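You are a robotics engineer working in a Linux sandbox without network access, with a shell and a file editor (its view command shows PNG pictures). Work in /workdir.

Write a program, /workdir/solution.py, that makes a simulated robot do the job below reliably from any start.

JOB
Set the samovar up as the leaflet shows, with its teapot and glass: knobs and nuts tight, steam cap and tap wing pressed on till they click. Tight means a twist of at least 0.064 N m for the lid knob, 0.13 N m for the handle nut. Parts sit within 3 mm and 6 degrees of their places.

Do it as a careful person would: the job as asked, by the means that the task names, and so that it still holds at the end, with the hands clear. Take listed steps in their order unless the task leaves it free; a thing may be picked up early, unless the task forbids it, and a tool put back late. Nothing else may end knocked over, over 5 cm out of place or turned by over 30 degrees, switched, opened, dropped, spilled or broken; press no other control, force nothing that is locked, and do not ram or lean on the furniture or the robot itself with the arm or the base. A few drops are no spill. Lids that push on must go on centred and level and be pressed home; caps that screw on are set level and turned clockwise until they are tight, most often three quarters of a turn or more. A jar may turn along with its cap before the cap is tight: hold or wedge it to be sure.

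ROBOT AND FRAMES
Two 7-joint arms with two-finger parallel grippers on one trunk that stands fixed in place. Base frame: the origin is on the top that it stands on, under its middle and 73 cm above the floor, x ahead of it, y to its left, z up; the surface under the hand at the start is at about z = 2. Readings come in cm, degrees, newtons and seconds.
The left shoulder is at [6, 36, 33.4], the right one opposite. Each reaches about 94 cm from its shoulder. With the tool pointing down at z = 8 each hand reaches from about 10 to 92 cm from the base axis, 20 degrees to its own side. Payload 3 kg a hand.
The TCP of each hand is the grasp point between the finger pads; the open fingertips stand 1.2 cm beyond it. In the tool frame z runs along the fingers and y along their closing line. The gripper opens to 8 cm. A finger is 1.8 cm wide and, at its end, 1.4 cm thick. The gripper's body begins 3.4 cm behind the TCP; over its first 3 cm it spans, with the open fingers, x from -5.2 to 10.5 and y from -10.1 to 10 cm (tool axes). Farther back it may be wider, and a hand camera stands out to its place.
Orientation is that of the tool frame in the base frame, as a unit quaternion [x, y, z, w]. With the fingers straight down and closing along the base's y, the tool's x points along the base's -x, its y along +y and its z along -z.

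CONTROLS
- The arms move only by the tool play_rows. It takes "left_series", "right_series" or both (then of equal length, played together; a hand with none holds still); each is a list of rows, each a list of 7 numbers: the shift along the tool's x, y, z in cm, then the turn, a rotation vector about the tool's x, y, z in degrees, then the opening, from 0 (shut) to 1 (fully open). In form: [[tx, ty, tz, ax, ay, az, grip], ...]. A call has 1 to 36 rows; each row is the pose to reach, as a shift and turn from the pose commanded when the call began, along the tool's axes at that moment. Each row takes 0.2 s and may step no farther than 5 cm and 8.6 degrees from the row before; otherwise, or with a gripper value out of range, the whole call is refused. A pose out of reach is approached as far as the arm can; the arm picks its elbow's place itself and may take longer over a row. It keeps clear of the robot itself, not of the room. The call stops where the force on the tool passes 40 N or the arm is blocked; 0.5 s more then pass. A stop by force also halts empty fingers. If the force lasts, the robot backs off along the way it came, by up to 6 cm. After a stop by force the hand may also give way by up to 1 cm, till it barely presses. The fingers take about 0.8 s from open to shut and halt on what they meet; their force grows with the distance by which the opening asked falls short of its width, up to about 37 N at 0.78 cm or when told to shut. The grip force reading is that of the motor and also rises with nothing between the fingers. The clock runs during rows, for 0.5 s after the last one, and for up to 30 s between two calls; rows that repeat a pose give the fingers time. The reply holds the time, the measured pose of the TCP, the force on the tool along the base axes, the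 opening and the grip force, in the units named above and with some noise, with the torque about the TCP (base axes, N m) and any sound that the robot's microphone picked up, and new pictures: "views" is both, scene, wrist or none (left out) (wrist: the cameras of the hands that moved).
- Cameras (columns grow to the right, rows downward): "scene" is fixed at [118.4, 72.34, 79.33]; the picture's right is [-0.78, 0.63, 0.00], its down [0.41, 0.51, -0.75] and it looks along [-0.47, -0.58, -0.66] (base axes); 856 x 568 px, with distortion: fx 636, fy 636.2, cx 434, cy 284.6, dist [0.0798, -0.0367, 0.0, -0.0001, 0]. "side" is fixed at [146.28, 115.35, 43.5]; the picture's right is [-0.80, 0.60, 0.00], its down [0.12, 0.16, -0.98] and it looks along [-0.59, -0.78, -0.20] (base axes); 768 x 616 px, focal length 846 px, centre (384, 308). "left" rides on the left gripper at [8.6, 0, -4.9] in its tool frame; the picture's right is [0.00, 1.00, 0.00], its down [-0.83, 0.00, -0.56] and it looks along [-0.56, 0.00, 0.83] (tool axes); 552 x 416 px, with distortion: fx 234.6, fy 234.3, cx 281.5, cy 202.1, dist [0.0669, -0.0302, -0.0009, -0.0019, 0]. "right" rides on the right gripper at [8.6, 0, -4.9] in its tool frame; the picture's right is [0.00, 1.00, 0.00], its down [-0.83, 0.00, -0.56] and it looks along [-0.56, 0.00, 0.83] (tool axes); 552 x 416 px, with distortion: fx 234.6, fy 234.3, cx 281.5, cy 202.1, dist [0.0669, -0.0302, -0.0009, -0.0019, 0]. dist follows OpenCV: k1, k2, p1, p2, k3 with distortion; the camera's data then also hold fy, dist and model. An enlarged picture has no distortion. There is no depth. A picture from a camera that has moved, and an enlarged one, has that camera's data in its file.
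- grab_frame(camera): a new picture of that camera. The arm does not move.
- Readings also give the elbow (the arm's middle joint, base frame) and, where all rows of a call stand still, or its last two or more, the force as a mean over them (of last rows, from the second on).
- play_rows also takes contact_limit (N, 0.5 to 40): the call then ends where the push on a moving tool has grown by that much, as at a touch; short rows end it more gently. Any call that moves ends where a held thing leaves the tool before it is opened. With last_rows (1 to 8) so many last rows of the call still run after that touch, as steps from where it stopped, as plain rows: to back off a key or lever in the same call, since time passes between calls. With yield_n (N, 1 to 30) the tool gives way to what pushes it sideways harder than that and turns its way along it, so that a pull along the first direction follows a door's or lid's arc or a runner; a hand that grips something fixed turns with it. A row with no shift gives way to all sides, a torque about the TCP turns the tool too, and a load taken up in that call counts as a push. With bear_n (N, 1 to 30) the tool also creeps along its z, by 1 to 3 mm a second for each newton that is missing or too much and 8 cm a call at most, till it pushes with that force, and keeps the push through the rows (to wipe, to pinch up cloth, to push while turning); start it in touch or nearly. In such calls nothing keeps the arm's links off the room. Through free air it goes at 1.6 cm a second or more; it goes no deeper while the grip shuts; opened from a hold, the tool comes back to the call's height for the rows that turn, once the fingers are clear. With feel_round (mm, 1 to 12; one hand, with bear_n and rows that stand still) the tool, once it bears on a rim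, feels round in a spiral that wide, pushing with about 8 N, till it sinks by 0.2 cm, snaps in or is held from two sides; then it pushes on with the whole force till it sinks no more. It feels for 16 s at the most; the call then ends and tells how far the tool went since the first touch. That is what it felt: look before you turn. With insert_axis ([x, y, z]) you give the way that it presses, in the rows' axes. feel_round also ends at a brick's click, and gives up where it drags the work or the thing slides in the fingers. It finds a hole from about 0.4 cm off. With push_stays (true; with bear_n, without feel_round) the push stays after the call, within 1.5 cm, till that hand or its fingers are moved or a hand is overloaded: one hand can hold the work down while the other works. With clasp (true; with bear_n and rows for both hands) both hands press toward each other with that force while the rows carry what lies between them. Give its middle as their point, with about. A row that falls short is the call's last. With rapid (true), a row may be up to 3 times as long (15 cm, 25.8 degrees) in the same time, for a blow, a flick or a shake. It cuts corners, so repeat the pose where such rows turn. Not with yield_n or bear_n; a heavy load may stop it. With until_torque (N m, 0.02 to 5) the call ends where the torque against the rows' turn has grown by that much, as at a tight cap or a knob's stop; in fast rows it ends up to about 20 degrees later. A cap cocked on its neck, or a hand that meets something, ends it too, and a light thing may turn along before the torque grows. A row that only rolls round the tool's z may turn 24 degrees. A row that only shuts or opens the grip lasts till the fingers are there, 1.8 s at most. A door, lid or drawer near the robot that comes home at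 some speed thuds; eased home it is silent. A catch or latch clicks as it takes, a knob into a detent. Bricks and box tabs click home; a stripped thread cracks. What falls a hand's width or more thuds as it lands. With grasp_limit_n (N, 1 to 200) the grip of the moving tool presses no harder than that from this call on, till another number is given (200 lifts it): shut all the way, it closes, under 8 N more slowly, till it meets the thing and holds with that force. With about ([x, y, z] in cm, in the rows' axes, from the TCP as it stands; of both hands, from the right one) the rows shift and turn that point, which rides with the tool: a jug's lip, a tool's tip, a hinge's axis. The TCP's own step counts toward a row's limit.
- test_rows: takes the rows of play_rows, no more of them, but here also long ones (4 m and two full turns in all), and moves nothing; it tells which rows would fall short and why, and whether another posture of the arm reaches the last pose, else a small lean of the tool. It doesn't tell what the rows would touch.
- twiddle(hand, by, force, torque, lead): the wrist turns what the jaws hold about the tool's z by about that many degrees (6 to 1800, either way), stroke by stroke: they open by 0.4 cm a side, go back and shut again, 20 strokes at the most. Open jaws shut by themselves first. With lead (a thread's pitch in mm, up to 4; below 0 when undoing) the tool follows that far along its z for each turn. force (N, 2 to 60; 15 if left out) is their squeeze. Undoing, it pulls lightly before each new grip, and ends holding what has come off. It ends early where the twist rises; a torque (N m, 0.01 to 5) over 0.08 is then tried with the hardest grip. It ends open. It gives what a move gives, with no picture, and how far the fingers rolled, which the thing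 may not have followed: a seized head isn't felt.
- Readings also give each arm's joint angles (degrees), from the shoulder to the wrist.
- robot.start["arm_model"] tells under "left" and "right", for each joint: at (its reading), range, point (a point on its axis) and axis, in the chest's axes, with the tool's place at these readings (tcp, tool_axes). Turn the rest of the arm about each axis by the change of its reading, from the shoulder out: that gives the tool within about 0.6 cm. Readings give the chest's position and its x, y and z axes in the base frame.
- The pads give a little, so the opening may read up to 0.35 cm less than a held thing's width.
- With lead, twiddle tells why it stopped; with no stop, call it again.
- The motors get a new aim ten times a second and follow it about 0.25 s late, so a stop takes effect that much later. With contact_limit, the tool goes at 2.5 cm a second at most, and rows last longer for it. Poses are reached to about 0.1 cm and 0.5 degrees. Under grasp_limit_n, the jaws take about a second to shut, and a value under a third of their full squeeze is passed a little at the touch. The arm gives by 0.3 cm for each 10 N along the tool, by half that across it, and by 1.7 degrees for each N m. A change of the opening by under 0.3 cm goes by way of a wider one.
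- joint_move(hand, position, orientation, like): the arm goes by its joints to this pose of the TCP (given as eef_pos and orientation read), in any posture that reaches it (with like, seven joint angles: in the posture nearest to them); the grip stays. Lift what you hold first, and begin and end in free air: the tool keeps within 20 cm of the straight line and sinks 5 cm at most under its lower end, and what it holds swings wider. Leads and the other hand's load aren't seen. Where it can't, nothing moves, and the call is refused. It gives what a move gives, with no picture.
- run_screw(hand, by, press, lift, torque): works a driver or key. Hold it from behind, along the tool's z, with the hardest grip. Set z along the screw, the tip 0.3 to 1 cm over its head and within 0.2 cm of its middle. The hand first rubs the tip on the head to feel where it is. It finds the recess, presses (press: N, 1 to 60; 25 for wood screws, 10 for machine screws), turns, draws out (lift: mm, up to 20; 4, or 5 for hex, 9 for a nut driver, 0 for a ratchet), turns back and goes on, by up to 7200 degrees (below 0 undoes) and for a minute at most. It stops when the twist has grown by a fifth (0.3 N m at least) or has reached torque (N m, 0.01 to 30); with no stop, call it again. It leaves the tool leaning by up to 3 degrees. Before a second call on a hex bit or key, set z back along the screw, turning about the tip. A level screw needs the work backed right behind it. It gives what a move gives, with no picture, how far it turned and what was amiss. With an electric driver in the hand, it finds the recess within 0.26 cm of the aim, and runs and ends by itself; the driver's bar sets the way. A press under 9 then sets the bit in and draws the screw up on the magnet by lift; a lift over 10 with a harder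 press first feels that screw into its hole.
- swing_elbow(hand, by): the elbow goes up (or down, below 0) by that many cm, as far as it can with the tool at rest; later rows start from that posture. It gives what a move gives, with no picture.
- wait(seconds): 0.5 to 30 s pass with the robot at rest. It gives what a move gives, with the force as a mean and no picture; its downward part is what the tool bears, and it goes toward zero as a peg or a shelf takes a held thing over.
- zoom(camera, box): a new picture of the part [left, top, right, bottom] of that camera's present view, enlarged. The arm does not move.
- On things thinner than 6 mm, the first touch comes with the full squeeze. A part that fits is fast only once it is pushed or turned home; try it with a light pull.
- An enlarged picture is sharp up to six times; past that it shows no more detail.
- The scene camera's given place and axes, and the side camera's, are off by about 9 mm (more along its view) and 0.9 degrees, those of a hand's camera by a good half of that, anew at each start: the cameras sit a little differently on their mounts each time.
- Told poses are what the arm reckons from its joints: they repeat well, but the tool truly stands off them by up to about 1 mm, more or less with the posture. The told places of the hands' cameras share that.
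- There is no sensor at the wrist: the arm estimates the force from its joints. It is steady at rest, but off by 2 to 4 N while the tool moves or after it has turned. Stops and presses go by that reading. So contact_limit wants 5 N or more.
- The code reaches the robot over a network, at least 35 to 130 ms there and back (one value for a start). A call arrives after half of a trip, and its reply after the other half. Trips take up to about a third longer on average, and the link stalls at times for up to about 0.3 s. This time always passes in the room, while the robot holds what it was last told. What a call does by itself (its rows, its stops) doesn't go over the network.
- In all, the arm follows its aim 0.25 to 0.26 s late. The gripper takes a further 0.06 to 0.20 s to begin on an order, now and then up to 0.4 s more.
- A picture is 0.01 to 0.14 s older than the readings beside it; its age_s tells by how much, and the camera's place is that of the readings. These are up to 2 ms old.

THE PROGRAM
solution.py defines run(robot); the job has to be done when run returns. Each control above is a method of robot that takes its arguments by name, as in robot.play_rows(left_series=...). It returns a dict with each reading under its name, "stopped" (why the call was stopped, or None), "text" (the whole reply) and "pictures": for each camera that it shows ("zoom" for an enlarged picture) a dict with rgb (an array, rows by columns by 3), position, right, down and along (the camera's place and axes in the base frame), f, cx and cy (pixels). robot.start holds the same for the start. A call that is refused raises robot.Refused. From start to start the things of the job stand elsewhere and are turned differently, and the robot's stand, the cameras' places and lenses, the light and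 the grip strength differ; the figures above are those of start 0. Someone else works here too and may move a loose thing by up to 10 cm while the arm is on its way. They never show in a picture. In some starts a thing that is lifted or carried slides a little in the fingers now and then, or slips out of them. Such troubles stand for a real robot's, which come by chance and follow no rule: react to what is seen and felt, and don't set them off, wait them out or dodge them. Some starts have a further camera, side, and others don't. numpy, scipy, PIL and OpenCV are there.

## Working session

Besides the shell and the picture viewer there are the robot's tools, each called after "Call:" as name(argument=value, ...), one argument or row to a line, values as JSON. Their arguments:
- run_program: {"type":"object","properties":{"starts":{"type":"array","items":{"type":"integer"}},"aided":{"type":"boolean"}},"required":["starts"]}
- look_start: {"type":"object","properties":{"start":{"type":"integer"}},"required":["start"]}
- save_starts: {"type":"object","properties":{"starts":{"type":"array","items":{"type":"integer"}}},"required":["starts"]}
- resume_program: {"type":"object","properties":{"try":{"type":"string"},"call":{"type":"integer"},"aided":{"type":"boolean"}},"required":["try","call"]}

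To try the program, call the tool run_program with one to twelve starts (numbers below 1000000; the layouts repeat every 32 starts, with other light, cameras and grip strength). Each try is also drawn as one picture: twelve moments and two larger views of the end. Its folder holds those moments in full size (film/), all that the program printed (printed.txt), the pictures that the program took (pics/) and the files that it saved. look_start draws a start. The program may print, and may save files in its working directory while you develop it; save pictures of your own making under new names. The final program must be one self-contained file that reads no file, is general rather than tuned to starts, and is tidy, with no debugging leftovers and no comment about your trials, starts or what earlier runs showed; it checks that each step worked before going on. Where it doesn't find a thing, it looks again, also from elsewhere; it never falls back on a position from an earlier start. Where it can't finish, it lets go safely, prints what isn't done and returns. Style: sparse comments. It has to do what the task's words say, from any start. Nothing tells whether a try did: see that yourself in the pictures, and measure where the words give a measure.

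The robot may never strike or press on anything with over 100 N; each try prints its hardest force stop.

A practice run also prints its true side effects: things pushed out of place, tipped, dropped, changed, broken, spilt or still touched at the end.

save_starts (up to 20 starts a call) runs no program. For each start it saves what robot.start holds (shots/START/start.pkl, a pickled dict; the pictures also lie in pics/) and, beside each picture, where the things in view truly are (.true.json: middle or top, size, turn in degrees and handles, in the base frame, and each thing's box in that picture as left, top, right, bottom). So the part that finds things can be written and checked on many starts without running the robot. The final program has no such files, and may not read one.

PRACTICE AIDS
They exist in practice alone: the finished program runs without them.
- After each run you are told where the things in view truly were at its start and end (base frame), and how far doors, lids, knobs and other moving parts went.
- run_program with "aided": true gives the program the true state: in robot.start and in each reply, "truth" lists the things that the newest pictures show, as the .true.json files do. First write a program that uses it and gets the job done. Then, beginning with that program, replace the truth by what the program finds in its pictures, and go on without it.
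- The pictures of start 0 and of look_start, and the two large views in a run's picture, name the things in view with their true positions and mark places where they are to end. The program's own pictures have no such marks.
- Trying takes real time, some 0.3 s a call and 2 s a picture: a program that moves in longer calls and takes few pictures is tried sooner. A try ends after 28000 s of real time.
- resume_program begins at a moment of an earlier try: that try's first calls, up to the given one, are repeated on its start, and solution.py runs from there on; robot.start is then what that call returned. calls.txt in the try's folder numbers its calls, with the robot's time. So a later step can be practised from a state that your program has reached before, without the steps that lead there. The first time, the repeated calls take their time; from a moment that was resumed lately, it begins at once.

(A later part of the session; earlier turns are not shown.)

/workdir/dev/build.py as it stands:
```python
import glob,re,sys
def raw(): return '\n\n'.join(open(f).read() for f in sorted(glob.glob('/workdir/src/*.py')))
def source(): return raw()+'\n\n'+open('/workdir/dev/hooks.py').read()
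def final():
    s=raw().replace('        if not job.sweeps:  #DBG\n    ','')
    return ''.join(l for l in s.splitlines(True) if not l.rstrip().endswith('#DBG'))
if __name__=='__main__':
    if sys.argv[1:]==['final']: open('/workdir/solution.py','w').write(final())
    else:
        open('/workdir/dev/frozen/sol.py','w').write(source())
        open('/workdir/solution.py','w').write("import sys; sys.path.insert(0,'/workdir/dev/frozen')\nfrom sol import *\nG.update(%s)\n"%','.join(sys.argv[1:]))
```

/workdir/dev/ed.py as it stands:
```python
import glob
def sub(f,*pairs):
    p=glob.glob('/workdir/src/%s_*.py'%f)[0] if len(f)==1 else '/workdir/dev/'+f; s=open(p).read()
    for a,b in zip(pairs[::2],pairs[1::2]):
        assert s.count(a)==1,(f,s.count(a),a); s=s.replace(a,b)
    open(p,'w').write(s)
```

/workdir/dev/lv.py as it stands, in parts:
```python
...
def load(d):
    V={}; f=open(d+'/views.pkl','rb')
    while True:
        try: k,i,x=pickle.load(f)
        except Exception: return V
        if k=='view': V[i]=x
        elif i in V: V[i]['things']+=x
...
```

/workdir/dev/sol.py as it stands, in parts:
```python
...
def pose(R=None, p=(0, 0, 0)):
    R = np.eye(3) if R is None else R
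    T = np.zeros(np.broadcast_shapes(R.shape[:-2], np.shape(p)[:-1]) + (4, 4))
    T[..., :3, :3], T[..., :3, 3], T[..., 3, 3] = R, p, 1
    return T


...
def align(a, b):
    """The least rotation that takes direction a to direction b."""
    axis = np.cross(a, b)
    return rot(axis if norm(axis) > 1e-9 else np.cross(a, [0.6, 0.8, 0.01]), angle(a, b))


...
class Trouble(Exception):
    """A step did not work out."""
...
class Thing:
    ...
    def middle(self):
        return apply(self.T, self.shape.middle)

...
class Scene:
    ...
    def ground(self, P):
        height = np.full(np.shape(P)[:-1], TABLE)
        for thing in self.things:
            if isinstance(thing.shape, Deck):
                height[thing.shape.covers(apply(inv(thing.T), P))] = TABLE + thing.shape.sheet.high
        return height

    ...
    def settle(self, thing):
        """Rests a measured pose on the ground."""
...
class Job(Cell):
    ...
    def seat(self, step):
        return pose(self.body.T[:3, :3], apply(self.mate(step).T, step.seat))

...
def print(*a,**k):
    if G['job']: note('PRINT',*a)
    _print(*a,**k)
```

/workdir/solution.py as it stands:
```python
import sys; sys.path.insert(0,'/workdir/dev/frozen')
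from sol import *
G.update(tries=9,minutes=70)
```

```bash
cd /workdir/dev; head -c 400 $(ls /workdir/shots/1/pics/*scene*.true.json | head -1); echo; for s in 1 1001 9 50002 18 0 32; do python - <<EOF
import json,glob
d=json.load(open(glob.glob('/workdir/shots/$s/**/*scene*.true.json',recursive=True)[0])); d=d if isinstance(d,list) else d.get('things',d)
print($s,[str(t)[:110] for t in d if 'body' in str(t.get('name'))])
EOF
done; python - <<'EOF'
from ed import sub
sub('g','np.abs(z - 23.5) - 2], 0)','np.abs(z - 16.5) - 9], 0)',
 '''    def settle(self, thing):
        """Rests a measured pose on the ground."""''','''    def settle(self, thing, doubt=0.5):
        """Rests a measured pose on the ground."""''','return self.settle(thing)','return self.settle(thing, doubt)','(0.5 if thing.tilt < 0.1 else 0.15)','(doubt if thing.tilt < 0.1 else 0.15)',
 'TABLE, MAT = 2.0, 2.8','TABLE, MAT, TABLE_EDGE = 2.0, 2.8, 90.0')
sub('k','        self.scene.settle(thing)\n        if thing.tilt < 0.1','        self.scene.settle(thing, 0.25)\n        if thing.tilt < 0.1',
'''        thing.credit = float(min(filter(None, supports), default=0.0) > 0.27)
        return thing.credit > 0
''','''        seen = min(filter(None, supports), default=0.0) > 0.27
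        thing.credit = float(seen or thing.fast)
        return seen
''','''        thing.T = pose(align(thing.T[:3, 2], UP) @ thing.T[:3, :3], (*thing.T[:2, 3], self.seat(step)[2, 3]))
''','''        thing.T = expected = pose(align(thing.T[:3, 2], UP) @ thing.T[:3, :3], (*thing.T[:2, 3], self.seat(step)[2, 3]))
''','''            thing.credit = float(thing.fast)
            raise Trouble(f"the {step.name} is not seen on the {step.mate}")
''','''            thing.T = expected
            return False
''','x.max() < 90','x.max() < TABLE_EDGE')
sub('i','''        if support:
            tint''','''        if support and thing.middle[0] < TABLE_EDGE + 1.5:
            tint''','np.arange(low[0], high[0], 0.35)','np.arange(low[0], min(high[0], TABLE_EDGE + 2), 0.35)')
EOF
```

```text
{"time_s": 0.0, "things": [{"name": "samovar body", "centre": [67.0, -4.7, 10.4], "size": [22.4, 26.0, 16.8], "yaw": 90.0, "tilt": 0, "foot_top_z": [2.0, 18.8], "box": [359, 168, 521, 347]}, {"name": "fire tube", "centre": [70.9, -47.2, 9.5], "size": [3.8, 3.8, 15.0], "yaw": -76.0, "tilt": 0, "foot_top_z": [2.0, 17.0], "box": [241, 126, 277, 202]}, {"name": "samovar lid", "centre": [59.3, -25.0, 4
1 ["{'name': 'samovar body', 'centre': [67.0, -4.7, 10.4], 'size': [22.4, 26.0, 16.8], 'yaw': 90.0, 'tilt': 0, 'fo"]
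1001 ["{'name': 'samovar body', 'centre': [68.3, 8.6, 10.4], 'size': [22.4, 26.0, 16.8], 'yaw': -180.0, 'tilt': 0, 'f"]
9 ["{'name': 'samovar body', 'centre': [68.3, 8.6, 10.4], 'size': [22.4, 26.0, 16.8], 'yaw': -180.0, 'tilt': 0, 'f"]
50002 ["{'name': 'samovar body', 'centre': [64.8, 4.2, 10.4], 'size': [22.4, 26.0, 16.8], 'yaw': 80.0, 'tilt': 0, 'foo"]
18 ["{'name': 'samovar body', 'centre': [64.8, 4.2, 10.4], 'size': [22.4, 26.0, 16.8], 'yaw': 80.0, 'tilt': 0, 'foo"]
0 ["{'name': 'samovar body', 'centre': [56.9, 7.1, 10.4], 'size': [22.4, 26.0, 16.8], 'yaw': 84.0, 'tilt': 0, 'foo"]
32 ["{'name': 'samovar body', 'centre': [56.9, 7.1, 10.4], 'size': [22.4, 26.0, 16.8], 'yaw': 84.0, 'tilt': 0, 'foo"]
```

```bash
cd /workdir/dev; python build.py tries=9 minutes=70; (timeout 500 python mock.py 7 | cut -c1-500 > o1 &); timeout 500 python mock.py 12 | cut -c1-400; sleep 20; cat o1
```

```text
12 67s sim 732 calls 405 jm 41: knob(0>0) l6 p7; holder(0>0) r7 p52 12s {'holder:hand': 0.0}
7 77s sim 796 calls 456 jm 52: nut(0>0) r4 p7; nut(88>90) r24 p-97; nut(90>12) r9 p60; wing(0>0) r9 p37; holder(0>0) l8 p-30 12s 
```

Call:
run_program(
  starts=[49,51,52,58,60,63],
)

```text
start 49: the program ran to its end; ended at 1203 s after 697 calls; force stops 0; side effects: none; picture: runs/031_start49/film.png
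truly, at the start (base frame, cm): samovar body middle [67.0, 5.3, 10.4], turned 90.0 degrees; fire tube middle [84.9, -30.4, 10.3], turned -69.0 degrees; samovar lid middle [53.3, -16.3, 4.0], turned -32.0 degrees; handle grip middle [75.7, -10.0, 3.0], turned 1.0 degrees; handle grip middle [86.1, -7.0, 4.0], turned 49.0 degrees; samovar crown middle [54.7, 21.7, 4.3], turned 38.0 degrees; tap spindle middle [47.2, 41.3, 4.1], turned -106.0 degrees; small teapot middle [61.7, 38.9, 6.3], turned 178.0 degrees; tea strainer middle [83.1, 30.0, 5.0], turned -73.0 degrees; small teapot lid middle [65.1, 28.0, 4.4], turned -7.0 degrees; glass holder middle [84.5, 45.5, 4.0], turned 123.0 degrees; waisted tea glass middle [72.2, 46.3, 5.6], turned -71.0 degrees; lid knob middle [77.2, -31.2, 4.0], turned 53.0 degrees; handle nut middle [82.0, -14.1, 3.7], turned -142.0 degrees; lid knob middle [76.7, -42.2, 3.2], turned 65.0 degrees; handle nut middle [88.7, -22.5, 2.9], turned -50.0 degrees
truly, at the end (base frame, cm): samovar body middle [67.0, 5.3, 10.4], turned 90.0 degrees; fire tube middle [62.0, 5.3, 15.3], turned -69.0 degrees; samovar lid middle [62.0, 5.4, 19.2], turned 92.0 degrees; handle grip middle [61.9, 15.5, 15.8], turned -117.0 degrees; handle grip middle [62.1, -4.9, 15.8], turned 70.0 degrees; samovar crown middle [62.0, 5.3, 23.3], turned 39.0 degrees; tap spindle middle [72.0, 5.4, 11.8], turned -136.0 degrees; small teapot middle [62.0, 5.2, 28.1], turned 90.0 degrees; tea strainer middle [62.0, 5.3, 29.8], turned -72.0 degrees; small teapot lid middle [62.0, 5.3, 32.9], turned -7.0 degrees; glass holder middle [75.9, 12.1, 4.4], turned 91.0 degrees; waisted tea glass middle [75.9, 11.1, 6.7], turned -30.0 degrees; lid knob middle [62.2, 0.8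, 20.2], turned 158.0 degrees; handle nut middle [62.0, -4.9, 18.7], turned -37.0 degrees; lid knob middle [61.9, 10.0, 20.2], turned -112.0 degrees; handle nut middle [61.9, 15.5, 18.7], turned -105.0 degrees

start 51: the program ran to its end; ended at 1245 s after 706 calls; force stops 0; side effects: none; picture: runs/031_start51/film.png
truly, at the start (base frame, cm): samovar body middle [67.0, 5.3, 10.4], turned 90.0 degrees; fire tube middle [71.0, -21.0, 10.3], turned -69.0 degrees; samovar lid middle [55.3, -14.9, 4.0], turned -167.0 degrees; handle grip middle [88.7, -18.0, 4.0], turned 5.0 degrees; handle grip middle [82.4, -34.1, 4.8], turned -150.0 degrees; samovar crown middle [73.3, 39.3, 4.7], turned 2.0 degrees; tap spindle middle [49.4, 16.6, 4.1], turned 166.0 degrees; small teapot middle [47.4, 28.4, 5.5], turned -103.0 degrees; tea strainer middle [74.9, 21.5, 4.2], turned -158.0 degrees; small teapot lid middle [73.3, 53.3, 3.6], turned 14.0 degrees; glass holder middle [86.0, 18.5, 3.8], turned 17.0 degrees; waisted tea glass middle [72.4, 30.3, 6.4], turned -72.0 degrees; lid knob middle [77.5, -33.2, 4.0], turned -122.0 degrees; handle nut middle [84.7, -2.8, 2.9], turned -87.0 degrees; lid knob middle [82.1, -40.7, 3.2], turned 126.0 degrees; handle nut middle [68.6, -37.4, 2.9], turned -23.0 degrees
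truly, at the end (base frame, cm): samovar body middle [67.0, 5.2, 10.4], turned 90.0 degrees; fire tube middle [62.0, 5.3, 15.3], turned -69.0 degrees; samovar lid middle [62.0, 5.3, 19.2], turned 92.0 degrees; handle grip middle [62.1, 15.4, 15.8], turned -66.0 degrees; handle grip middle [62.0, -4.9, 15.8], turned 148.0 degrees; samovar crown middle [61.9, 5.3, 23.3], turned 1.0 degrees; tap spindle middle [72.0, 5.2, 11.8], turned 165.0 degrees; small teapot middle [61.9, 5.3, 28.1], turned 89.0 degrees; tea strainer middle [62.0, 5.4, 29.8], turned -159.0 degrees; small teapot lid middle [62.0, 5.4, 32.9], turned 13.0 degrees; glass holder middle [76.0, 12.1, 4.4], turned 90.0 degrees; waisted tea glass middle [76.0, 11.1, 6.7], turned -23.0 degrees; lid knob middle [62.2, 0.7, 20.2], turned -169.0 degrees; handle nut middle [62.0, 15.5, 18.7], turned 59.0 degrees; lid knob middle [61.9, 9.9, 20.2], turned -134.0 degrees; handle nut middle [62.0, -4.9, 18.7], turned 20.0 degrees

start 52: the program ran to its end; ended at 1121 s after 647 calls; force stops 0; side effects: none; picture: runs/031_start52/film.png
truly, at the start (base frame, cm): samovar body middle [66.6, 4.2, 10.4], turned 89.0 degrees; fire tube middle [86.6, -9.0, 9.5], turned -41.0 degrees; samovar lid middle [55.9, -15.5, 4.0], turned 8.0 degrees; handle grip middle [58.8, -28.9, 4.8], turned -148.0 degrees; handle grip middle [67.0, -15.9, 4.8], turned 166.0 degrees; samovar crown middle [47.4, 39.6, 3.9], turned 92.0 degrees; tap spindle middle [52.7, 21.6, 4.1], turned 72.0 degrees; small teapot middle [68.6, 40.8, 6.3], turned -6.0 degrees; tea strainer middle [66.5, 28.3, 5.0], turned -90.0 degrees; small teapot lid middle [81.8, 21.0, 3.6], turned 43.0 degrees; glass holder middle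 [76.1, 53.5, 3.8], turned 126.0 degrees; waisted tea glass middle [83.0, 44.0, 6.4], turned -25.0 degrees; lid knob middle [72.4, -40.5, 3.2], turned -9.0 degrees; handle nut middle [64.0, -26.0, 3.7], turned -143.0 degrees; lid knob middle [85.3, -30.3, 4.0], turned 164.0 degrees; handle nut middle [84.8, -26.5, 3.7], turned 96.0 degrees
truly, at the end (base frame, cm): samovar body middle [66.6, 4.2, 10.4], turned 89.0 degrees; fire tube middle [61.6, 4.2, 15.3], turned -43.0 degrees; samovar lid middle [61.6, 4.3, 19.2], turned 92.0 degrees; handle grip middle [61.8, 14.5, 15.8], turned 140.0 degrees; handle grip middle [61.4, -5.9, 15.8], turned 24.0 degrees; samovar crown middle [61.6, 4.2, 23.3], turned 91.0 degrees; tap spindle middle [71.6, 4.1, 11.8], turned -39.0 degrees; small teapot middle [61.6, 4.2, 28.1], turned 89.0 degrees; tea strainer middle [61.6, 4.2, 29.8], turned -91.0 degrees; small teapot lid middle [61.7, 4.2, 32.9], turned 41.0 degrees; glass holder middle [75.8, 10.8, 4.4], turned 89.0 degrees; waisted tea glass middle [75.7, 9.9, 6.7], turned -65.0 degrees; lid knob middle [61.5, 8.9, 20.2], turned 83.0 degrees; handle nut middle [61.4, -5.9, 18.7], turned -143.0 degrees; lid knob middle [61.8, -0.3, 20.2], turned 166.0 degrees; handle nut middle [61.8, 14.5, 18.7], turned 154.0 degrees
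the grip is not where it was; looking again

start 58: the program ran to its end; ended at 1309 s after 849 calls; force stops 0; side effects: none; picture: runs/031_start58/film.png
truly, at the start (base frame, cm): samovar body middle [67.0, 5.3, 10.4], turned 90.0 degrees; fire tube middle [67.2, -30.0, 10.3], turned 170.0 degrees; samovar lid middle [52.8, -13.8, 3.9], turned 96.0 degrees; handle grip middle [72.3, -33.1, 4.8], turned -85.0 degrees; handle grip middle [64.1, -24.2, 4.8], turned 156.0 degrees; samovar crown middle [67.0, 23.2, 4.6], turned -31.0 degrees; tap spindle middle [77.2, 49.3, 4.1], turned -170.0 degrees; small teapot middle [61.1, 39.3, 6.3], turned -180.0 degrees; tea strainer middle [85.4, 7.5, 4.2], turned -166.0 degrees; small teapot lid middle [84.4, 21.9, 3.6], turned -75.0 degrees; glass holder middle [69.6, 52.4, 3.8], turned -48.0 degrees; waisted tea glass middle [75.5, 37.3, 6.4], turned 117.0 degrees; lid knob middle [60.5, -33.3, 4.0], turned -68.0 degrees; handle nut middle [87.5, -37.6, 2.9], turned -82.0 degrees; lid knob middle [64.4, -9.4, 3.2], turned -66.0 degrees; handle nut middle [86.9, -4.2, 2.9], turned -24.0 degrees
truly, at the end (base frame, cm): samovar body middle [67.0, 5.3, 10.4], turned 90.0 degrees; fire tube middle [62.1, 5.3, 15.3], turned 170.0 degrees; samovar lid middle [62.0, 5.3, 19.2], turned 91.0 degrees; handle grip middle [62.0, -4.9, 15.8], turned -54.0 degrees; handle grip middle [74.1, 4.2, 3.6], turned 152.0 degrees; samovar crown middle [67.0, 23.2, 4.6], turned -31.0 degrees; tap spindle middle [77.2, 49.3, 4.1], turned -170.0 degrees; small teapot middle [61.1, 39.3, 6.3], turned -180.0 degrees; tea strainer middle [85.4, 7.5, 4.2], turned -166.0 degrees; small teapot lid middle [84.4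, 21.9, 3.6], turned -75.0 degrees; glass holder middle [69.6, 52.4, 3.8], turned -48.0 degrees; waisted tea glass middle [75.5, 37.3, 6.4], turned 117.0 degrees; lid knob middle [62.0, 0.7, 20.2], turned -66.0 degrees; handle nut middle [87.5, -37.6, 2.9], turned -82.0 degrees; lid knob middle [61.9, 9.9, 20.2], turned -75.0 degrees; handle nut middle [86.9, -4.2, 2.9], turned -24.0 degrees
the grip slipped out of the fingers; looking again
the grip is in the way; looking again
the grip is in the way; looking again
the grip is in the way; looking again
the grip is in the way; looking again
the grip is in the way; looking again
the grip is in the way; looking again
the grip is in the way; looking again
the grip is in the way; looking again
the grip is in the way; looking again
Stopped: debug limit. Not done: grip, nut, nut, spindle, wing, crown, teapot, strainer, potlid, holder, glass.

start 60: the program ran to its end; ended at 1088 s after 605 calls; force stops 0; side effects: none; picture: runs/031_start60/film.png
truly, at the start (base frame, cm): samovar body middle [69.4, 5.6, 10.4], turned 90.0 degrees; fire tube middle [87.0, -3.2, 9.5], turned 61.0 degrees; samovar lid middle [60.7, -21.2, 4.2], turned 90.0 degrees; handle grip middle [57.5, -30.4, 4.8], turned 158.0 degrees; handle grip middle [49.4, -17.7, 4.0], turned 33.0 degrees; samovar crown middle [62.5, 27.1, 4.7], turned -99.0 degrees; tap spindle middle [85.9, 14.8, 4.1], turned -102.0 degrees; small teapot middle [61.1, 39.3, 6.3], turned 180.0 degrees; tea strainer middle [48.1, 17.7, 4.2], turned 79.0 degrees; small teapot lid middle [76.0, 40.4, 4.4], turned -45.0 degrees; glass holder middle [71.8, 55.1, 3.8], turned -150.0 degrees; waisted tea glass middle [49.1, 27.2, 5.6], turned 40.0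 degrees; lid knob middle [72.9, -24.5, 4.0], turned -8.0 degrees; handle nut middle [75.6, -39.8, 2.9], turned 37.0 degrees; lid knob middle [49.2, 9.7, 3.2], turned -177.0 degrees; handle nut middle [57.0, -8.7, 2.9], turned 143.0 degrees
truly, at the end (base frame, cm): samovar body middle [69.4, 5.6, 10.4], turned 90.0 degrees; fire tube middle [64.3, 5.6, 15.3], turned 71.0 degrees; samovar lid middle [64.3, 5.5, 19.2], turned 91.0 degrees; handle grip middle [64.4, -4.6, 15.8], turned 143.0 degrees; handle grip middle [64.4, 15.8, 15.8], turned 81.0 degrees; samovar crown middle [64.4, 5.6, 23.3], turned -98.0 degrees; tap spindle middle [74.4, 5.5, 11.8], turned 179.0 degrees; small teapot middle [64.3, 5.6, 28.1], turned 89.0 degrees; tea strainer middle [64.3, 5.7, 29.8], turned 79.0 degrees; small teapot lid middle [64.3, 5.7, 32.9], turned -44.0 degrees; glass holder middle [78.5, 12.4, 4.4], turned 89.0 degrees; waisted tea glass middle [78.5, 11.4, 6.7], turned 110.0 degrees; lid knob middle [64.4, 0.9, 20.2], turned 7.0 degrees; handle nut middle [64.4, 15.8, 18.7], turned 26.0 degrees; lid knob middle [64.3, 10.1, 20.2], turned 154.0 degrees; handle nut middle [64.4, -4.6, 18.7], turned 154.0 degrees

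start 63: the program ran to its end; ended at 315 s after 238 calls; force stops 10, the hardest at 47 N; side effects: samovar lid is still touched; samovar knob0 is still touched; picture: runs/031_start63/film.png
truly, at the start (base frame, cm): samovar body middle [61.8, 4.1, 10.4], turned -89.0 degrees; fire tube middle [76.1, -28.5, 10.3], turned 41.0 degrees; samovar lid middle [53.0, -27.2, 4.1], turned 113.0 degrees; handle grip middle [67.3, -23.6, 4.8], turned -165.0 degrees; handle grip middle [82.8, -8.9, 4.0], turned 131.0 degrees; samovar crown middle [52.3, 28.3, 4.5], turned 93.0 degrees; tap spindle middle [68.3, 52.8, 4.1], turned 126.0 degrees; small teapot middle [61.1, 39.3, 6.3], turned -180.0 degrees; tea strainer middle [82.7, 11.6, 4.2], turned 89.0 degrees; small teapot lid middle [76.6, 30.6, 4.4], turned 20.0 degrees; glass holder middle [87.1, 35.5, 4.2], turned 100.0 degrees; waisted tea glass middle [82.9, 19.4, 5.6], turned 130.0 degrees; lid knob middle [63.7, -30.9, 4.0], turned 23.0 degrees; handle nut middle [69.4, -39.1, 2.9], turned -168.0 degrees; lid knob middle [88.5, -25.9, 3.2], turned -69.0 degrees; handle nut middle [83.8, -29.4, 3.7], turned -115.0 degrees
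truly, at the end (base frame, cm): samovar body middle [64.4, 9.0, 10.4], turned -70.0 degrees; fire tube middle [69.1, 10.7, 15.3], turned 50.0 degrees; samovar lid middle [56.5, -19.2, 4.3], turned -94.0 degrees; handle grip middle [67.4, -23.6, 4.8], turned -165.0 degrees; handle grip middle [82.8, -8.9, 4.0], turned 131.0 degrees; samovar crown middle [52.3, 28.3, 4.5], turned 93.0 degrees; tap spindle middle [68.3, 52.8, 4.1], turned 126.0 degrees; small teapot middle [61.1, 39.3, 6.3], turned -180.0 degrees; tea strainer middle [82.7, 11.6, 4.2], turned 89.0 degrees; small teapot lid middle [76.6, 30.6, 4.4], turned 20.0 degrees; glass holder middle [87.1, 35.5, 4.2], turned 100.0 degrees; waisted tea glass middle [82.9, 19.4, 5.6], turned 130.0 degrees; lid knob middle [56.8, -14.7, 5.6], turned -79.0 degrees; handle nut middle [69.4, -39.1, 2.9], turned -168.0 degrees; lid knob middle [88.5, -25.9, 3.2], turned -69.0 degrees; handle nut middle [83.9, -29.4, 3.7], turned -116.0 degrees
the lid is not where it was; looking again
the right arm was held up; looking again
the right arm was held up; looking again
the right arm was held up; looking again
the right arm was held up; looking again
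the right arm was held up; looking again
the right arm was held up; looking again
the right arm was held up; looking again
the right arm was held up; looking again
Stopped: debug limit. Not done: knob, knob, grip, grip, nut, nut, spindle, wing, crown, teapot, strainer, potlid, holder, glass.
Not done: taking the right hand clear.
```

```bash
cd /workdir; dev/sm 49 51 52 60 | grep -v "SCENE peg" | cut -c1-160; dev/lc 63 70 240 | cut -c1-230 | head -60
```

```text
--49
196|300 knob stage [67.00 -18.58 2.80] t0 right cost 5.31 pitch -15 w 1.90 yaw -80 0
306|501 grip stage [65.71 -19.28 6.90] t167 right cost 8.24 pitch 67 w 2.34 yaw 90 -45
397|694 nut stage [67.00 -17.58 2.80] t0 right cost 3.87 pitch 15 w 1.86 yaw 189 180
482|881 wing stage [66.00 -19.58 2.80] t0 left cost 7.61 pitch -22 w 1.90 yaw -63 0
628|1086 holder stage [63.00 32.42 2.80] t0 left cost 5.48 pitch -7 w 4.20 yaw -26 0
697|1203 END
--51
201|304 knob stage [67.00 -17.60 2.80] t0 right cost 5.03 pitch -7 w 1.90 yaw -70 -45
393|690 nut stage [67.00 -18.60 2.80] t0 right cost 5.59 pitch 37 w 1.86 yaw -110 -45
609|1062 holder stage [52.00 29.40 2.00] t0 left cost 17.00 pitch -7 w 4.20 yaw -42 -180
630|1108 holder stage [52.00 32.40 2.00] t0 left cost 5.23 pitch 0 w 4.20 yaw -169 0
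706|1245 END
--52
261|427 PRINT the grip is not where it was; looking again
271|445 SCENE grip 81 (57,-21) t89 LACKS []
297|485 grip stage [59.00 -18.55 6.80] t180 right cost 7.17 pitch -37 w 2.34 yaw -80 180
301|492 replan 0.20
301|492 grip stage [49.79 -23.55 6.07] t174 right cost 8.04 pitch 60 w 2.34 yaw 99 0
455|845 wing stage [65.00 -20.55 2.80] t0 right cost 5.17 pitch -30 w 3.10 yaw 65 179
647|1121 END
--60
605|1088 END
70|53 SCENE peg mat 0 (70,-24), cup mat 0 (71,35), body 61 (67,4), lid 99 (53,-27) t8, tube 93 (76,-28), teapot 87 (61,39), potlid 109 
71|79 ==== STEP 0 tube
71|79 PLAN tube seat right cost 0.59 pitch 0 w 3.80 yaw 49 50
78|88 measure tube [-0.06 -0.01 0.01 0 0 0] at [76.16 -28.41 2.81] tilt 0.22 sup [0.63 0.62] [216, 100, 216] v40,41
81|93 took [-0.02 -0.03 -0.03 0.10 0.05 -0.16] gap -0.06 f [0.10 0.70 0.40]
86|102 mate body [-0.01 0.04 0] 0 sup 0.68 v42,43
87|102 hold 0.05 [-0.10 0.01 -0.06 -0.01 0.17 0] gap 3.74 sup 0.67 v44
90|110 lower [-0.01 -0.01 0.09 -0.13 0.12 -0.10] f [0.00 -1.00 -0.50] gap 3.74 True
95|115 measure tube [-0.03 -0.04 0.03 0 0 0] at [66.76 4.21 7.83] tilt 0.06 sup [0.68 0.70] [278, 278, 278] v45,46
95|115 VERIFY tube [0.07 0.03 0]
96|116 ==== STEP 1 lid
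96|116 PLAN lid seat right cost 0.91 pitch 0 w 4.80 yaw 63 220
100|121 measure lid [-0.03 0.10 0.01 0.20 0.03 0.05] at [53.27 -27.09 2.73] tilt 8.49 sup [0.71 0.63] [547, 548, 0] v47,48
103|127 took [0.04 0.04 0.08 -0.34 0.53 0.20] gap -0.01 f [0.80 0.10 -0.60]
111|139 mate tube [-0.04 -0.01 0.03] 0 sup 0.74 v49,50
112|139 hold -0.01 [0 0 -0.01 -0.02 -0.25 -0.69] gap 4.79 sup 0.63 v51
115|148 lower [0.01 -0.05 0.03 0.10 -0.01 0.15] f [-0.20 -1.10 -0.50] gap 4.77 True
120|152 measure lid [-0.02 -0.01 0.04 0 0 -0.20] at [66.74 4.26 17.79] tilt 0.25 sup [0.60 0.66] [387, 387, 0] v52,53
120|152 VERIFY lid [0.07 0.04 0.05]
121|153 ==== STEP 2 cap
121|153 PLAN cap seat right cost 1.62 pitch 0 w 1.70 yaw 190 210
125|159 measure cap [-0.07 -0.02 0.09 0 0 0] at [78.13 -21.71 2.89] tilt 0.18 sup [0.83 0.77] [257, 255, 136] v54,55
128|164 took [0.00 -0.01 -0.03 -0.34 -0.03 0.36] gap -0.13 f [-0.60 -0.30 0]
133|171 mate lid [-0.01 0.03 0.08] -0.04 sup 0.66 v56,57
134|171 hold 0.09 [0.01 -0.01 0 0.01 -0.77 0] gap 1.57 sup 0.69 v58
137|176 lower [0.06 0.01 0.28 0.15 -0.01 -0.35] f [-0.50 0.90 0.70] gap 1.57 True
138|178 lower [0.03 0.04 0.28 0.15 -0.01 -0.35] f [-0.30 0 2.50] gap 1.57 True
139|180   ! play_rows [62.35 4.23 20.88] snap  9 (right hand): touch
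139|180 press 15 [62.35 4.23 20.88] [-0.10 -0.60 -0.30]
146|187 measure cap [0 0 0.11 0 0 0] at [62.35 4.25 19.06] tilt 0.86 sup [0.74 0.77] [195, 194, 99] v59,60
146|187 mate lid [0.05 0.04 0.06] 0 sup 0.73 v59,60
146|187 VERIFY cap [0.03 0.11 0]
147|188 ==== STEP 3 knob
147|188 PLAN knob seat right cost 2.59 pitch 0 w 1.90 yaw 99 110
153|197 measure knob [-0.09 0.07 0.02 0 0 0] at [63.76 -30.78 2.82] tilt 0.27 sup [0.66 0.68] [211, 211, 0] v61,62
156|202 took [-0.01 -0.01 -0.04 -0.01 0.16 0.18] gap -0.12 f [-1.20 -0.40 -0.30]
161|210 mate lid [0.01 -0.04 0.08] -0.27 sup 0.68 v63,64
162|210 hold -0.01 [-0.02 0 -0.04 -0.01 -0.66 0] gap 1.78 sup 0.71 v65
165|215 lower [0.01 0.03 0.60 -0.08 0.07 -0.01] f [-0.70 -0.10 -0.20] gap 1.78 True
166|216 lower [0.02 0.03 0.60 -0.08 0.07 -0.01] f [0.00 0 0.50] gap 1.78 True
167|221   ! play_rows [66.55 8.79 21.71] the right tool went since the first touch: [-0.2, -0.1, -0.01]  2 (right hand): it sank and be
168|223 lower [0.01 -0.02 0.56 0.40 -0.42 0.24] f [-0.20 0.10 0.70] gap 1.78 True
175|230 mate lid [0.03 0 0] -0.11 sup 0.06 v66,67
175|230 PRINT the lid is not where it was; looking again
181|241 short [-0.10 0.16 -0.89 0.57 -0.36 -0.23] [21.90 27.20 1.00 125.10 -1.70 28.40 24.00]
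182|242 short [-0.13 0.16 -0.86 0.23 -0.36 0.23] [21.60 27.30 1.20 125.10 -1.20 28.20 23.90]
183|243 PRINT the right arm was held up; looking again
186|247 short [0.06 0 -0.91 0.23 0.33 0.35] [21.20 27.10 1.50 125.20 -0.90 28.80 23.80]
187|248   ! play_rows [56.95 -14.43 6.81] None  3 (right hand): the force on the tool passed its limit at 46 N (the readings are from a
188|250 PRINT the right arm was held up; looking again
191|254 short [0.03 0.09 -0.90 0.46 -0.02 0.23] [21.70 27.10 1.20 125.20 -1.40 28.70 24.20]
192|255   ! play_rows [57.00 -14.41 6.81] None  3 (right hand): the force on the tool passed its limit at 44 N (the readings are from a
193|256 PRINT the right arm was held up; looking again
196|260 short [-0.03 0.06 -0.91 0.46 -0.02 0] [21.60 27.10 1.20 125.10 -1.40 28.70 24.00]
197|262   ! play_rows [57.08 -14.42 6.82] None  3 (right hand): the force on the tool passed its limit at 41 N (the readings are from a
198|263 PRINT the right arm was held up; looking again
201|267 short [-0.03 0.04 -0.93 0.46 -0.02 0.35] [21.70 27.10 1.10 125.20 -1.40 28.70 24.10]
202|268   ! play_rows [57.07 -14.41 6.79] None  3 (right hand): the force on the tool passed its limit at 42 N (the readings are from a
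203|269 PRINT the right arm was held up; looking again
206|273 short [-0.07 0.11 -0.92 0.34 0.10 0] [21.50 27.20 1.30 125.00 -1.30 28.80 23.80]
```

View /workdir/runs/031_start63/film.png

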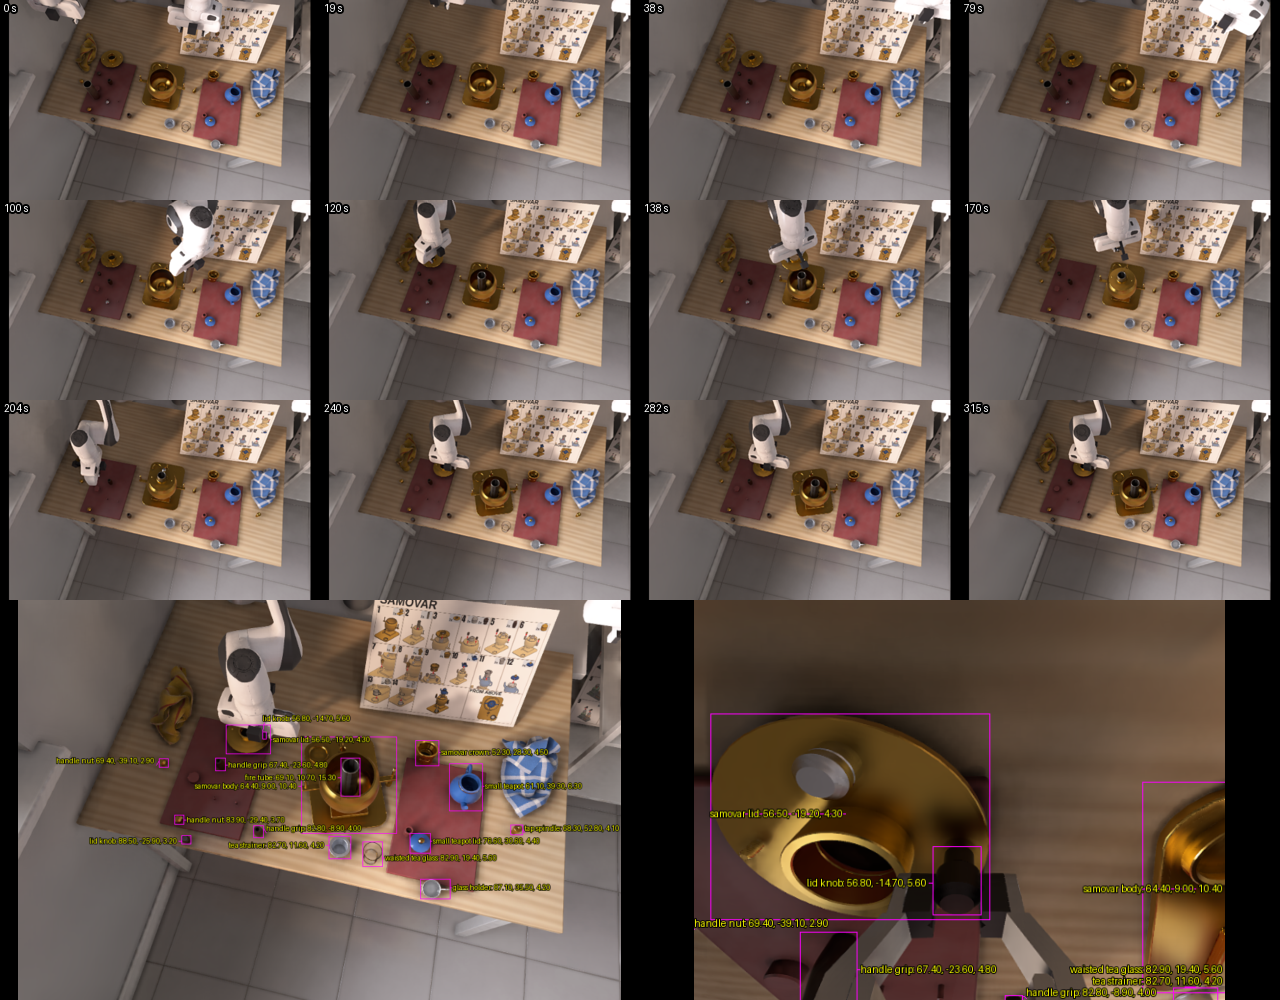

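```bash
cd /workdir; dev/lc 63 166 168 | cut -c1-400; python - <<'EOF'
import glob,re,collections,numpy as np
D=collections.defaultdict(list)
for f in sorted(glob.glob('/workdir/runs/0[23]*/log.txt')):
    if int(f.split('/')[-2][:3])<23: continue
    name=None; last=None; mate=hold=0
    for l in open(f):
        w=l.replace('[','').replace(']','').split()
        if len(w)<2: continue
        if w[1]!='lower' and last is not None:
            if final: D[name].append((last,mate,hold,meas,f.split('/')[-2]))
            last=None; final=False
        if w[1]=='PLAN': name=w[2]; final=w[3]=='seat'
        if w[1]=='mate': mate=float(w[5])
        if w[1]=='measure': meas=float(w[12])
        if w[1]=='hold': hold=float(w[5])
        if w[1]=='lower': last=float(w[4])
for n,v in D.items():
    a=np.array([x[0] for x in v]); print(n,len(a),np.percentile(a,[0,10,50,90,100]).round(2),'mate z',np.percentile([x[1] for x in v],[10,50,90]).round(2))
print(sorted(D['knob'])[-8:]); print(sorted(D['nut'])[-5:]); print(sorted(D['cap'])[-5:]); print(sorted(D['wing'])[-5:])
EOF
grep -h "since the first" runs/02[5-9]*/log.txt runs/03*/log.txt | cut -c1-250
```

```text
166|216 lower [0.02 0.03 0.60 -0.08 0.07 -0.01] f [0.00 0 0.50] gap 1.78 True
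167|221   ! play_rows [66.55 8.79 21.71] the right tool went since the first touch: [-0.2, -0.1, -0.01]  2 (right hand): it sank and be
168|223 lower [0.01 -0.02 0.56 0.40 -0.42 0.24] f [-0.20 0.10 0.70] gap 1.78 True
tube 30 [-0.06 -0.03  0.03  0.1   0.12] mate z [-0.03  0.02  0.06]
lid 31 [-0.02  0.01  0.04  0.1   0.49] mate z [-0.03  0.    0.04]
grip 46 [-0.06 -0.02  0.04  0.12  4.91] mate z [-0.02  0.01  0.03]
spindle 21 [-0.1  -0.06  0.01  0.07  0.1 ] mate z [-0.04  0.    0.03]
wing 22 [-0.03 -0.01  0.02  0.07  1.12] mate z [-0.05 -0.02  0.03]
crown 21 [-0.12 -0.04  0.02  0.06  0.11] mate z [-0.05  0.01  0.05]
teapot 22 [-0.03 -0.02  0.02  0.06  0.33] mate z [-0.05 -0.01  0.01]
knob 52 [0.25 0.29 0.33 0.43 0.89] mate z [-0.02  0.03  0.08]
nut 42 [0.56 0.59 0.64 0.7  0.77] mate z [-0.02 -0.    0.03]
strainer 20 [-0.06 -0.03 -0.    0.04  0.07] mate z [-0.08  0.    0.04]
potlid 20 [-0.04 -0.02  0.02  0.07  0.09] mate z [-0.04  0.02  0.07]
holder 20 [-0.08  0.02  0.04  0.1   0.48] mate z [-0.02  0.01  0.08]
glass 26 [-0.19 -0.    0.04  0.18  0.29] mate z [-0.02  0.02  0.08]
cap 25 [0.13 0.16 0.23 0.3  0.5 ] mate z [0.02 0.06 0.11]
[(0.4, 0.11, -0.05, 2.88, '026_start30'), (0.43, 0.05, 0.0, 2.94, '026_start30'), (0.43, 0.12, -0.03, 2.08, '026_start14'), (0.46, 0.04, 0.16, 2.03, '030_start48'), (0.6, 0.08, -0.04, 2.82, '031_start63'), (0.87, 0.03, -0.06, 2.85, '026_start25'), (0.88, 0.06, 0.0, 19.04, '026_start25'), (0.89, 0.02, -0.03, 19.0, '026_start25')]
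[(0.7, 0.09, -0.01, 2.88, '026_start14'), (0.71, 0.03, -0.01, 2.89, '027_start9'), (0.74, 0.04, -0.01, 2.13, '026_start30'), (0.76, -0.01, -0.01, 2.11, '026_start30'), (0.77, 0.01, 0.15, 2.08, '028_start24')]
[(0.27, 0.13, -0.0, 2.09, '027_start9'), (0.28, 0.08, -0.0, 2.89, '031_start63'), (0.31, 0.06, 0.0, 2.1, '028_start24'), (0.32, 0.11, -0.02, 2.92, '026_start30'), (0.5, 0.06, -0.03, 1.97, '030_start43')]
[(0.05, 0.03, -0.01, 2.11, '029_start4'), (0.06, -0.0, -0.01, 2.09, '028_start27'), (0.07, 0.03, -0.03, 2.89, '029_start3'), (0.09, -0.03, -0.01, 2.06, '024_start23'), (1.12, 0.02, 0.01, 13.07, '026_start30')]
368|517   ! play_rows [67.97 4.32 21.94] the right tool went since the first touch: [0.05, -0.31, -0.06]
380|535   ! play_rows [67.49 4.28 21.18] the right tool went since the first touch: [-0.46, -0.24, -0.74] stopped in row 2 (right hand): it sank and bears again, or is held from two sides; the commanded pose is now the measured one
410|592   ! play_rows [68.47 4.68 21.88] the left tool went since the first touch: [0.34, 0.19, -0.07]
422|614   ! play_rows [67.65 4.74 21.13] the left tool went since the first touch: [-0.59, 0.28, -0.74] stopped in row 2 (left hand): it sank and bears again, or is held from two sides; the commanded pose is now the measured one
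451|660   ! play_rows [67.92 4.26 21.19] the left tool went since the first touch: [-0.49, -0.21, -0.79] stopped in row 2 (left hand): it sank and bears again, or is held from two sides; the commanded pose is now the measured one
259|369   ! play_rows [47.16 12.61 16.33] the right tool went since the first touch: [-0.05, -0.05, -4.77] stopped in row 2 (right hand): it sank and bears again, or is held from two sides; the commanded pose is now the measured one
330|505   ! play_rows [57.95 3.55 16.28] the right tool went since the first touch: [-0.1, -0.09, -4.8] stopped in row 2 (right hand): it sank and bears again, or is held from two sides; the commanded pose is now the measured one
345|564   ! play_rows [62.06 15.58 16.28] the right tool went since the first touch: [-0.05, 0.0, -3.84] stopped in row 2 (right hand): it sank and bears again, or is held from two sides; the commanded pose is now the measured one
673|1197   ! play_rows [76.03 11.14 5.36] the left tool went since the first touch: [-0.15, 0.1, -0.39] stopped in row 2 (left hand): it sank and bears again, or is held from two sides; the commanded pose is now the measured one
167|221   ! play_rows [66.55 8.79 21.71] the right tool went since the first touch: [-0.2, -0.1, -0.01] stopped in row 2 (right hand): it sank and bears again, or is held from two sides; the commanded pose is now the measured one
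```

```bash
cd /workdir; dev/lg 58 6 7 | sed -E 's/SCENE peg mat.*body/SURVEY body/' | cut -c1-200 | head -20
```

```text
392|626 ==== STEP 6 grip
392|626 PRINT the grip is in the way; looking again
438|699 SURVEY body 62 (62,5) LACKS [] cpu 150.81
438|699 PRINT the grip is in the way; looking again
499|781 SURVEY body 59 (62,5) LACKS [] cpu 221.65
499|781 PRINT the grip is in the way; looking again
557|863 SCENE peg mat 0 (69,-24), cup mat 0 (69,35) LACKS [] cpu 283.95
557|863 PRINT the grip is in the way; looking again
611|945 SCENE peg mat 0 (70,-24), cup mat 0 (69,34) LACKS [] cpu 343.06
611|945 PRINT the grip is in the way; looking again
673|1028 SURVEY body 56 (62,5) LACKS [] cpu 406.21
673|1028 PRINT the grip is in the way; looking again
730|1109 SCENE peg mat 0 (69,-24), cup mat 0 (69,34) LACKS [] cpu 461.15
730|1109 PRINT the grip is in the way; looking again
784|1190 SURVEY body 62 (62,5) LACKS [] cpu 519.02
784|1190 PRINT the grip is in the way; looking again
846|1273 SCENE peg mat 0 (69,-24), cup mat 0 (69,34) LACKS [] cpu 588.13
846|1273 PRINT the grip is in the way; looking again
846|1273 PRINT Stopped: debug limit. Not done: grip, nut, nut, spindle, wing, crown, teapot, strainer, potlid, holder, glass.
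849|1308 END cpu 635.95
```

View /workdir/runs/031_start58/film.png

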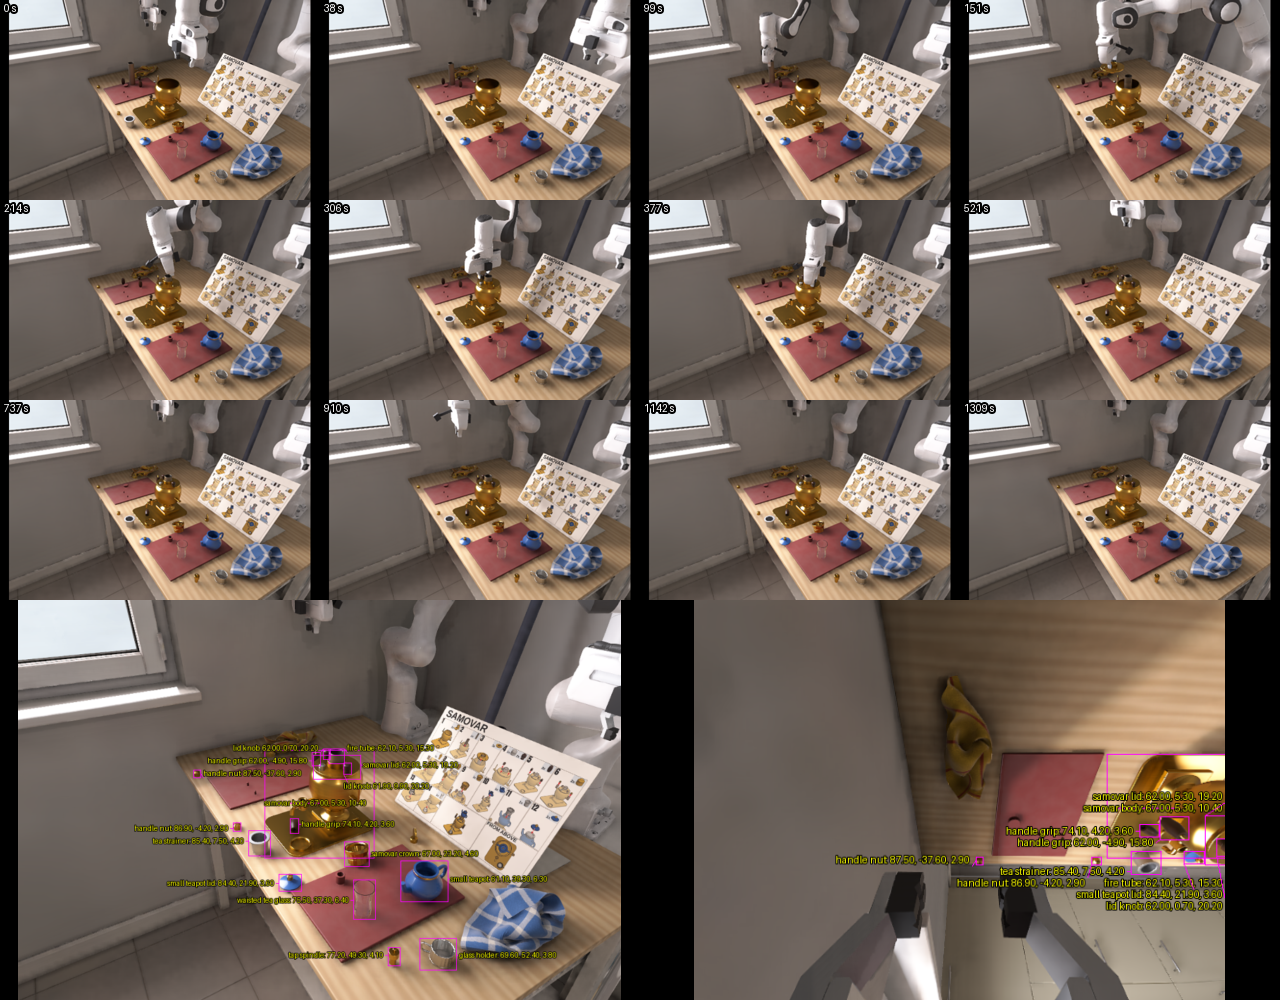

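```bash
cd /workdir; for f in runs/0[23]*/log.txt; do grep -H -B3 -A1 "slipped out" $f | grep -E "took|!|slipped|SCENE" | sed -E 's/^runs.//; s/.log.txt//' | cut -c1-170; done | head -60
```

```text
021_start21-136|172   ! joint_move [84.15 -39.30 5.23] None None 
021_start21-137|176   ! play_rows [58.57 -1.57 31.04] thud stopped in row 18 (right hand): the held thing left the tool; the commanded pose is now the measured one 
021_start21:137|176 PRINT something slipped out of the right hand; looking again
021_start21-142|186   ! joint_move [41.98 -42.00 42.00] None None 
023_start0-10|13 took [-0.02 -0.04 0.02 -0.27 -0.19 0.04] sunk 0 gap -0.02 f [0.90 0.50 0.30]
023_start0-12|17   ! play_rows [64.76 -27.00 22.11] None stopped in row 7 (right hand): the held thing left the tool; the commanded pose is now the measured one 
023_start0:12|17 PRINT something slipped out of the right hand; looking again
023_start0-25|38 SCENE tube 68 (67,-39) LACKS [] cpu 2.59
026_start14-424|584 took [-0.06 0.04 0.01 -0.14 0.15 -0.18] sunk 0 gap -0.08 f [1.20 0.20 1.00]
026_start14-426|587   ! play_rows [51.40 14.11 18.87] None stopped in row 8 (left hand): the held thing left the tool; the commanded pose is now the measured one 
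026_start14:426|587 PRINT the crown slipped out of the fingers; looking again
026_start14-438|611 SCENE  LACKS [] cpu 71.79
027_start3-105|137 took [0.05 0.04 -0.01 -0.02 -0.16 -0.20] sunk 0 gap 0.03 f [-0.70 -0.90 1.70]
027_start3-109|145   ! play_rows [55.83 -8.31 24.38] thud stopped in row 13 (right hand): the held thing left the tool; the commanded pose is now the measured one 
027_start3:109|145 PRINT the lid slipped out of the fingers; looking again
027_start3-119|166 SCENE lid 90 (54,-10) t5 LACKS [] cpu 40.96
028_start24-265|378 took [0.00 -0.01 -0.01 -0.15 -0.06 -0.21] gap -0.28 f [0.90 1.70 1.10]
028_start24-267|382   ! play_rows [55.57 -0.99 20.23] None stopped in row 8 (right hand): the held thing left the tool; the commanded pose is now the measured one 
028_start24:267|382 PRINT the grip slipped out of the fingers; looking again
028_start24-285|416 SCENE grip 101 (54,-1) t89 LACKS [] cpu 67.14
028_start24-400|604 took [0.01 -0.01 0.01 -0.15 0.31 -0.31] gap -0.09 f [-2.10 1.80 0.70]
028_start24-402|609   ! play_rows [73.77 -2.02 24.29] thud stopped in row 13 (right hand): the held thing left the tool; the commanded pose is now the measured one 
028_start24:402|609 PRINT the nut slipped out of the fingers; looking again
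028_start24-417|636 SCENE nut 86 (67,-12) LACKS [] cpu 86.91
028_start24-637|1015 took [-0.06 0.05 -0.08 -0.17 -0.42 0.13] gap 0.05 f [-0.10 -0.80 -0.40]
028_start24:638|1017 PRINT the wing slipped out of the fingers; looking again
028_start24-653|1045 SCENE  LACKS [] cpu 286.79
031_start58-297|492 took [-0.02 -0.02 0.04 0.11 -0.04 -0.01] gap -0.30 f [-2.40 -0.20 0.60]
031_start58-299|497   ! play_rows [65.98 -12.00 24.58] thud None 
031_start58:299|497 PRINT the grip slipped out of the fingers; looking again
031_start58-311|518 SCENE  LACKS ['grip'] cpu 55.58
```

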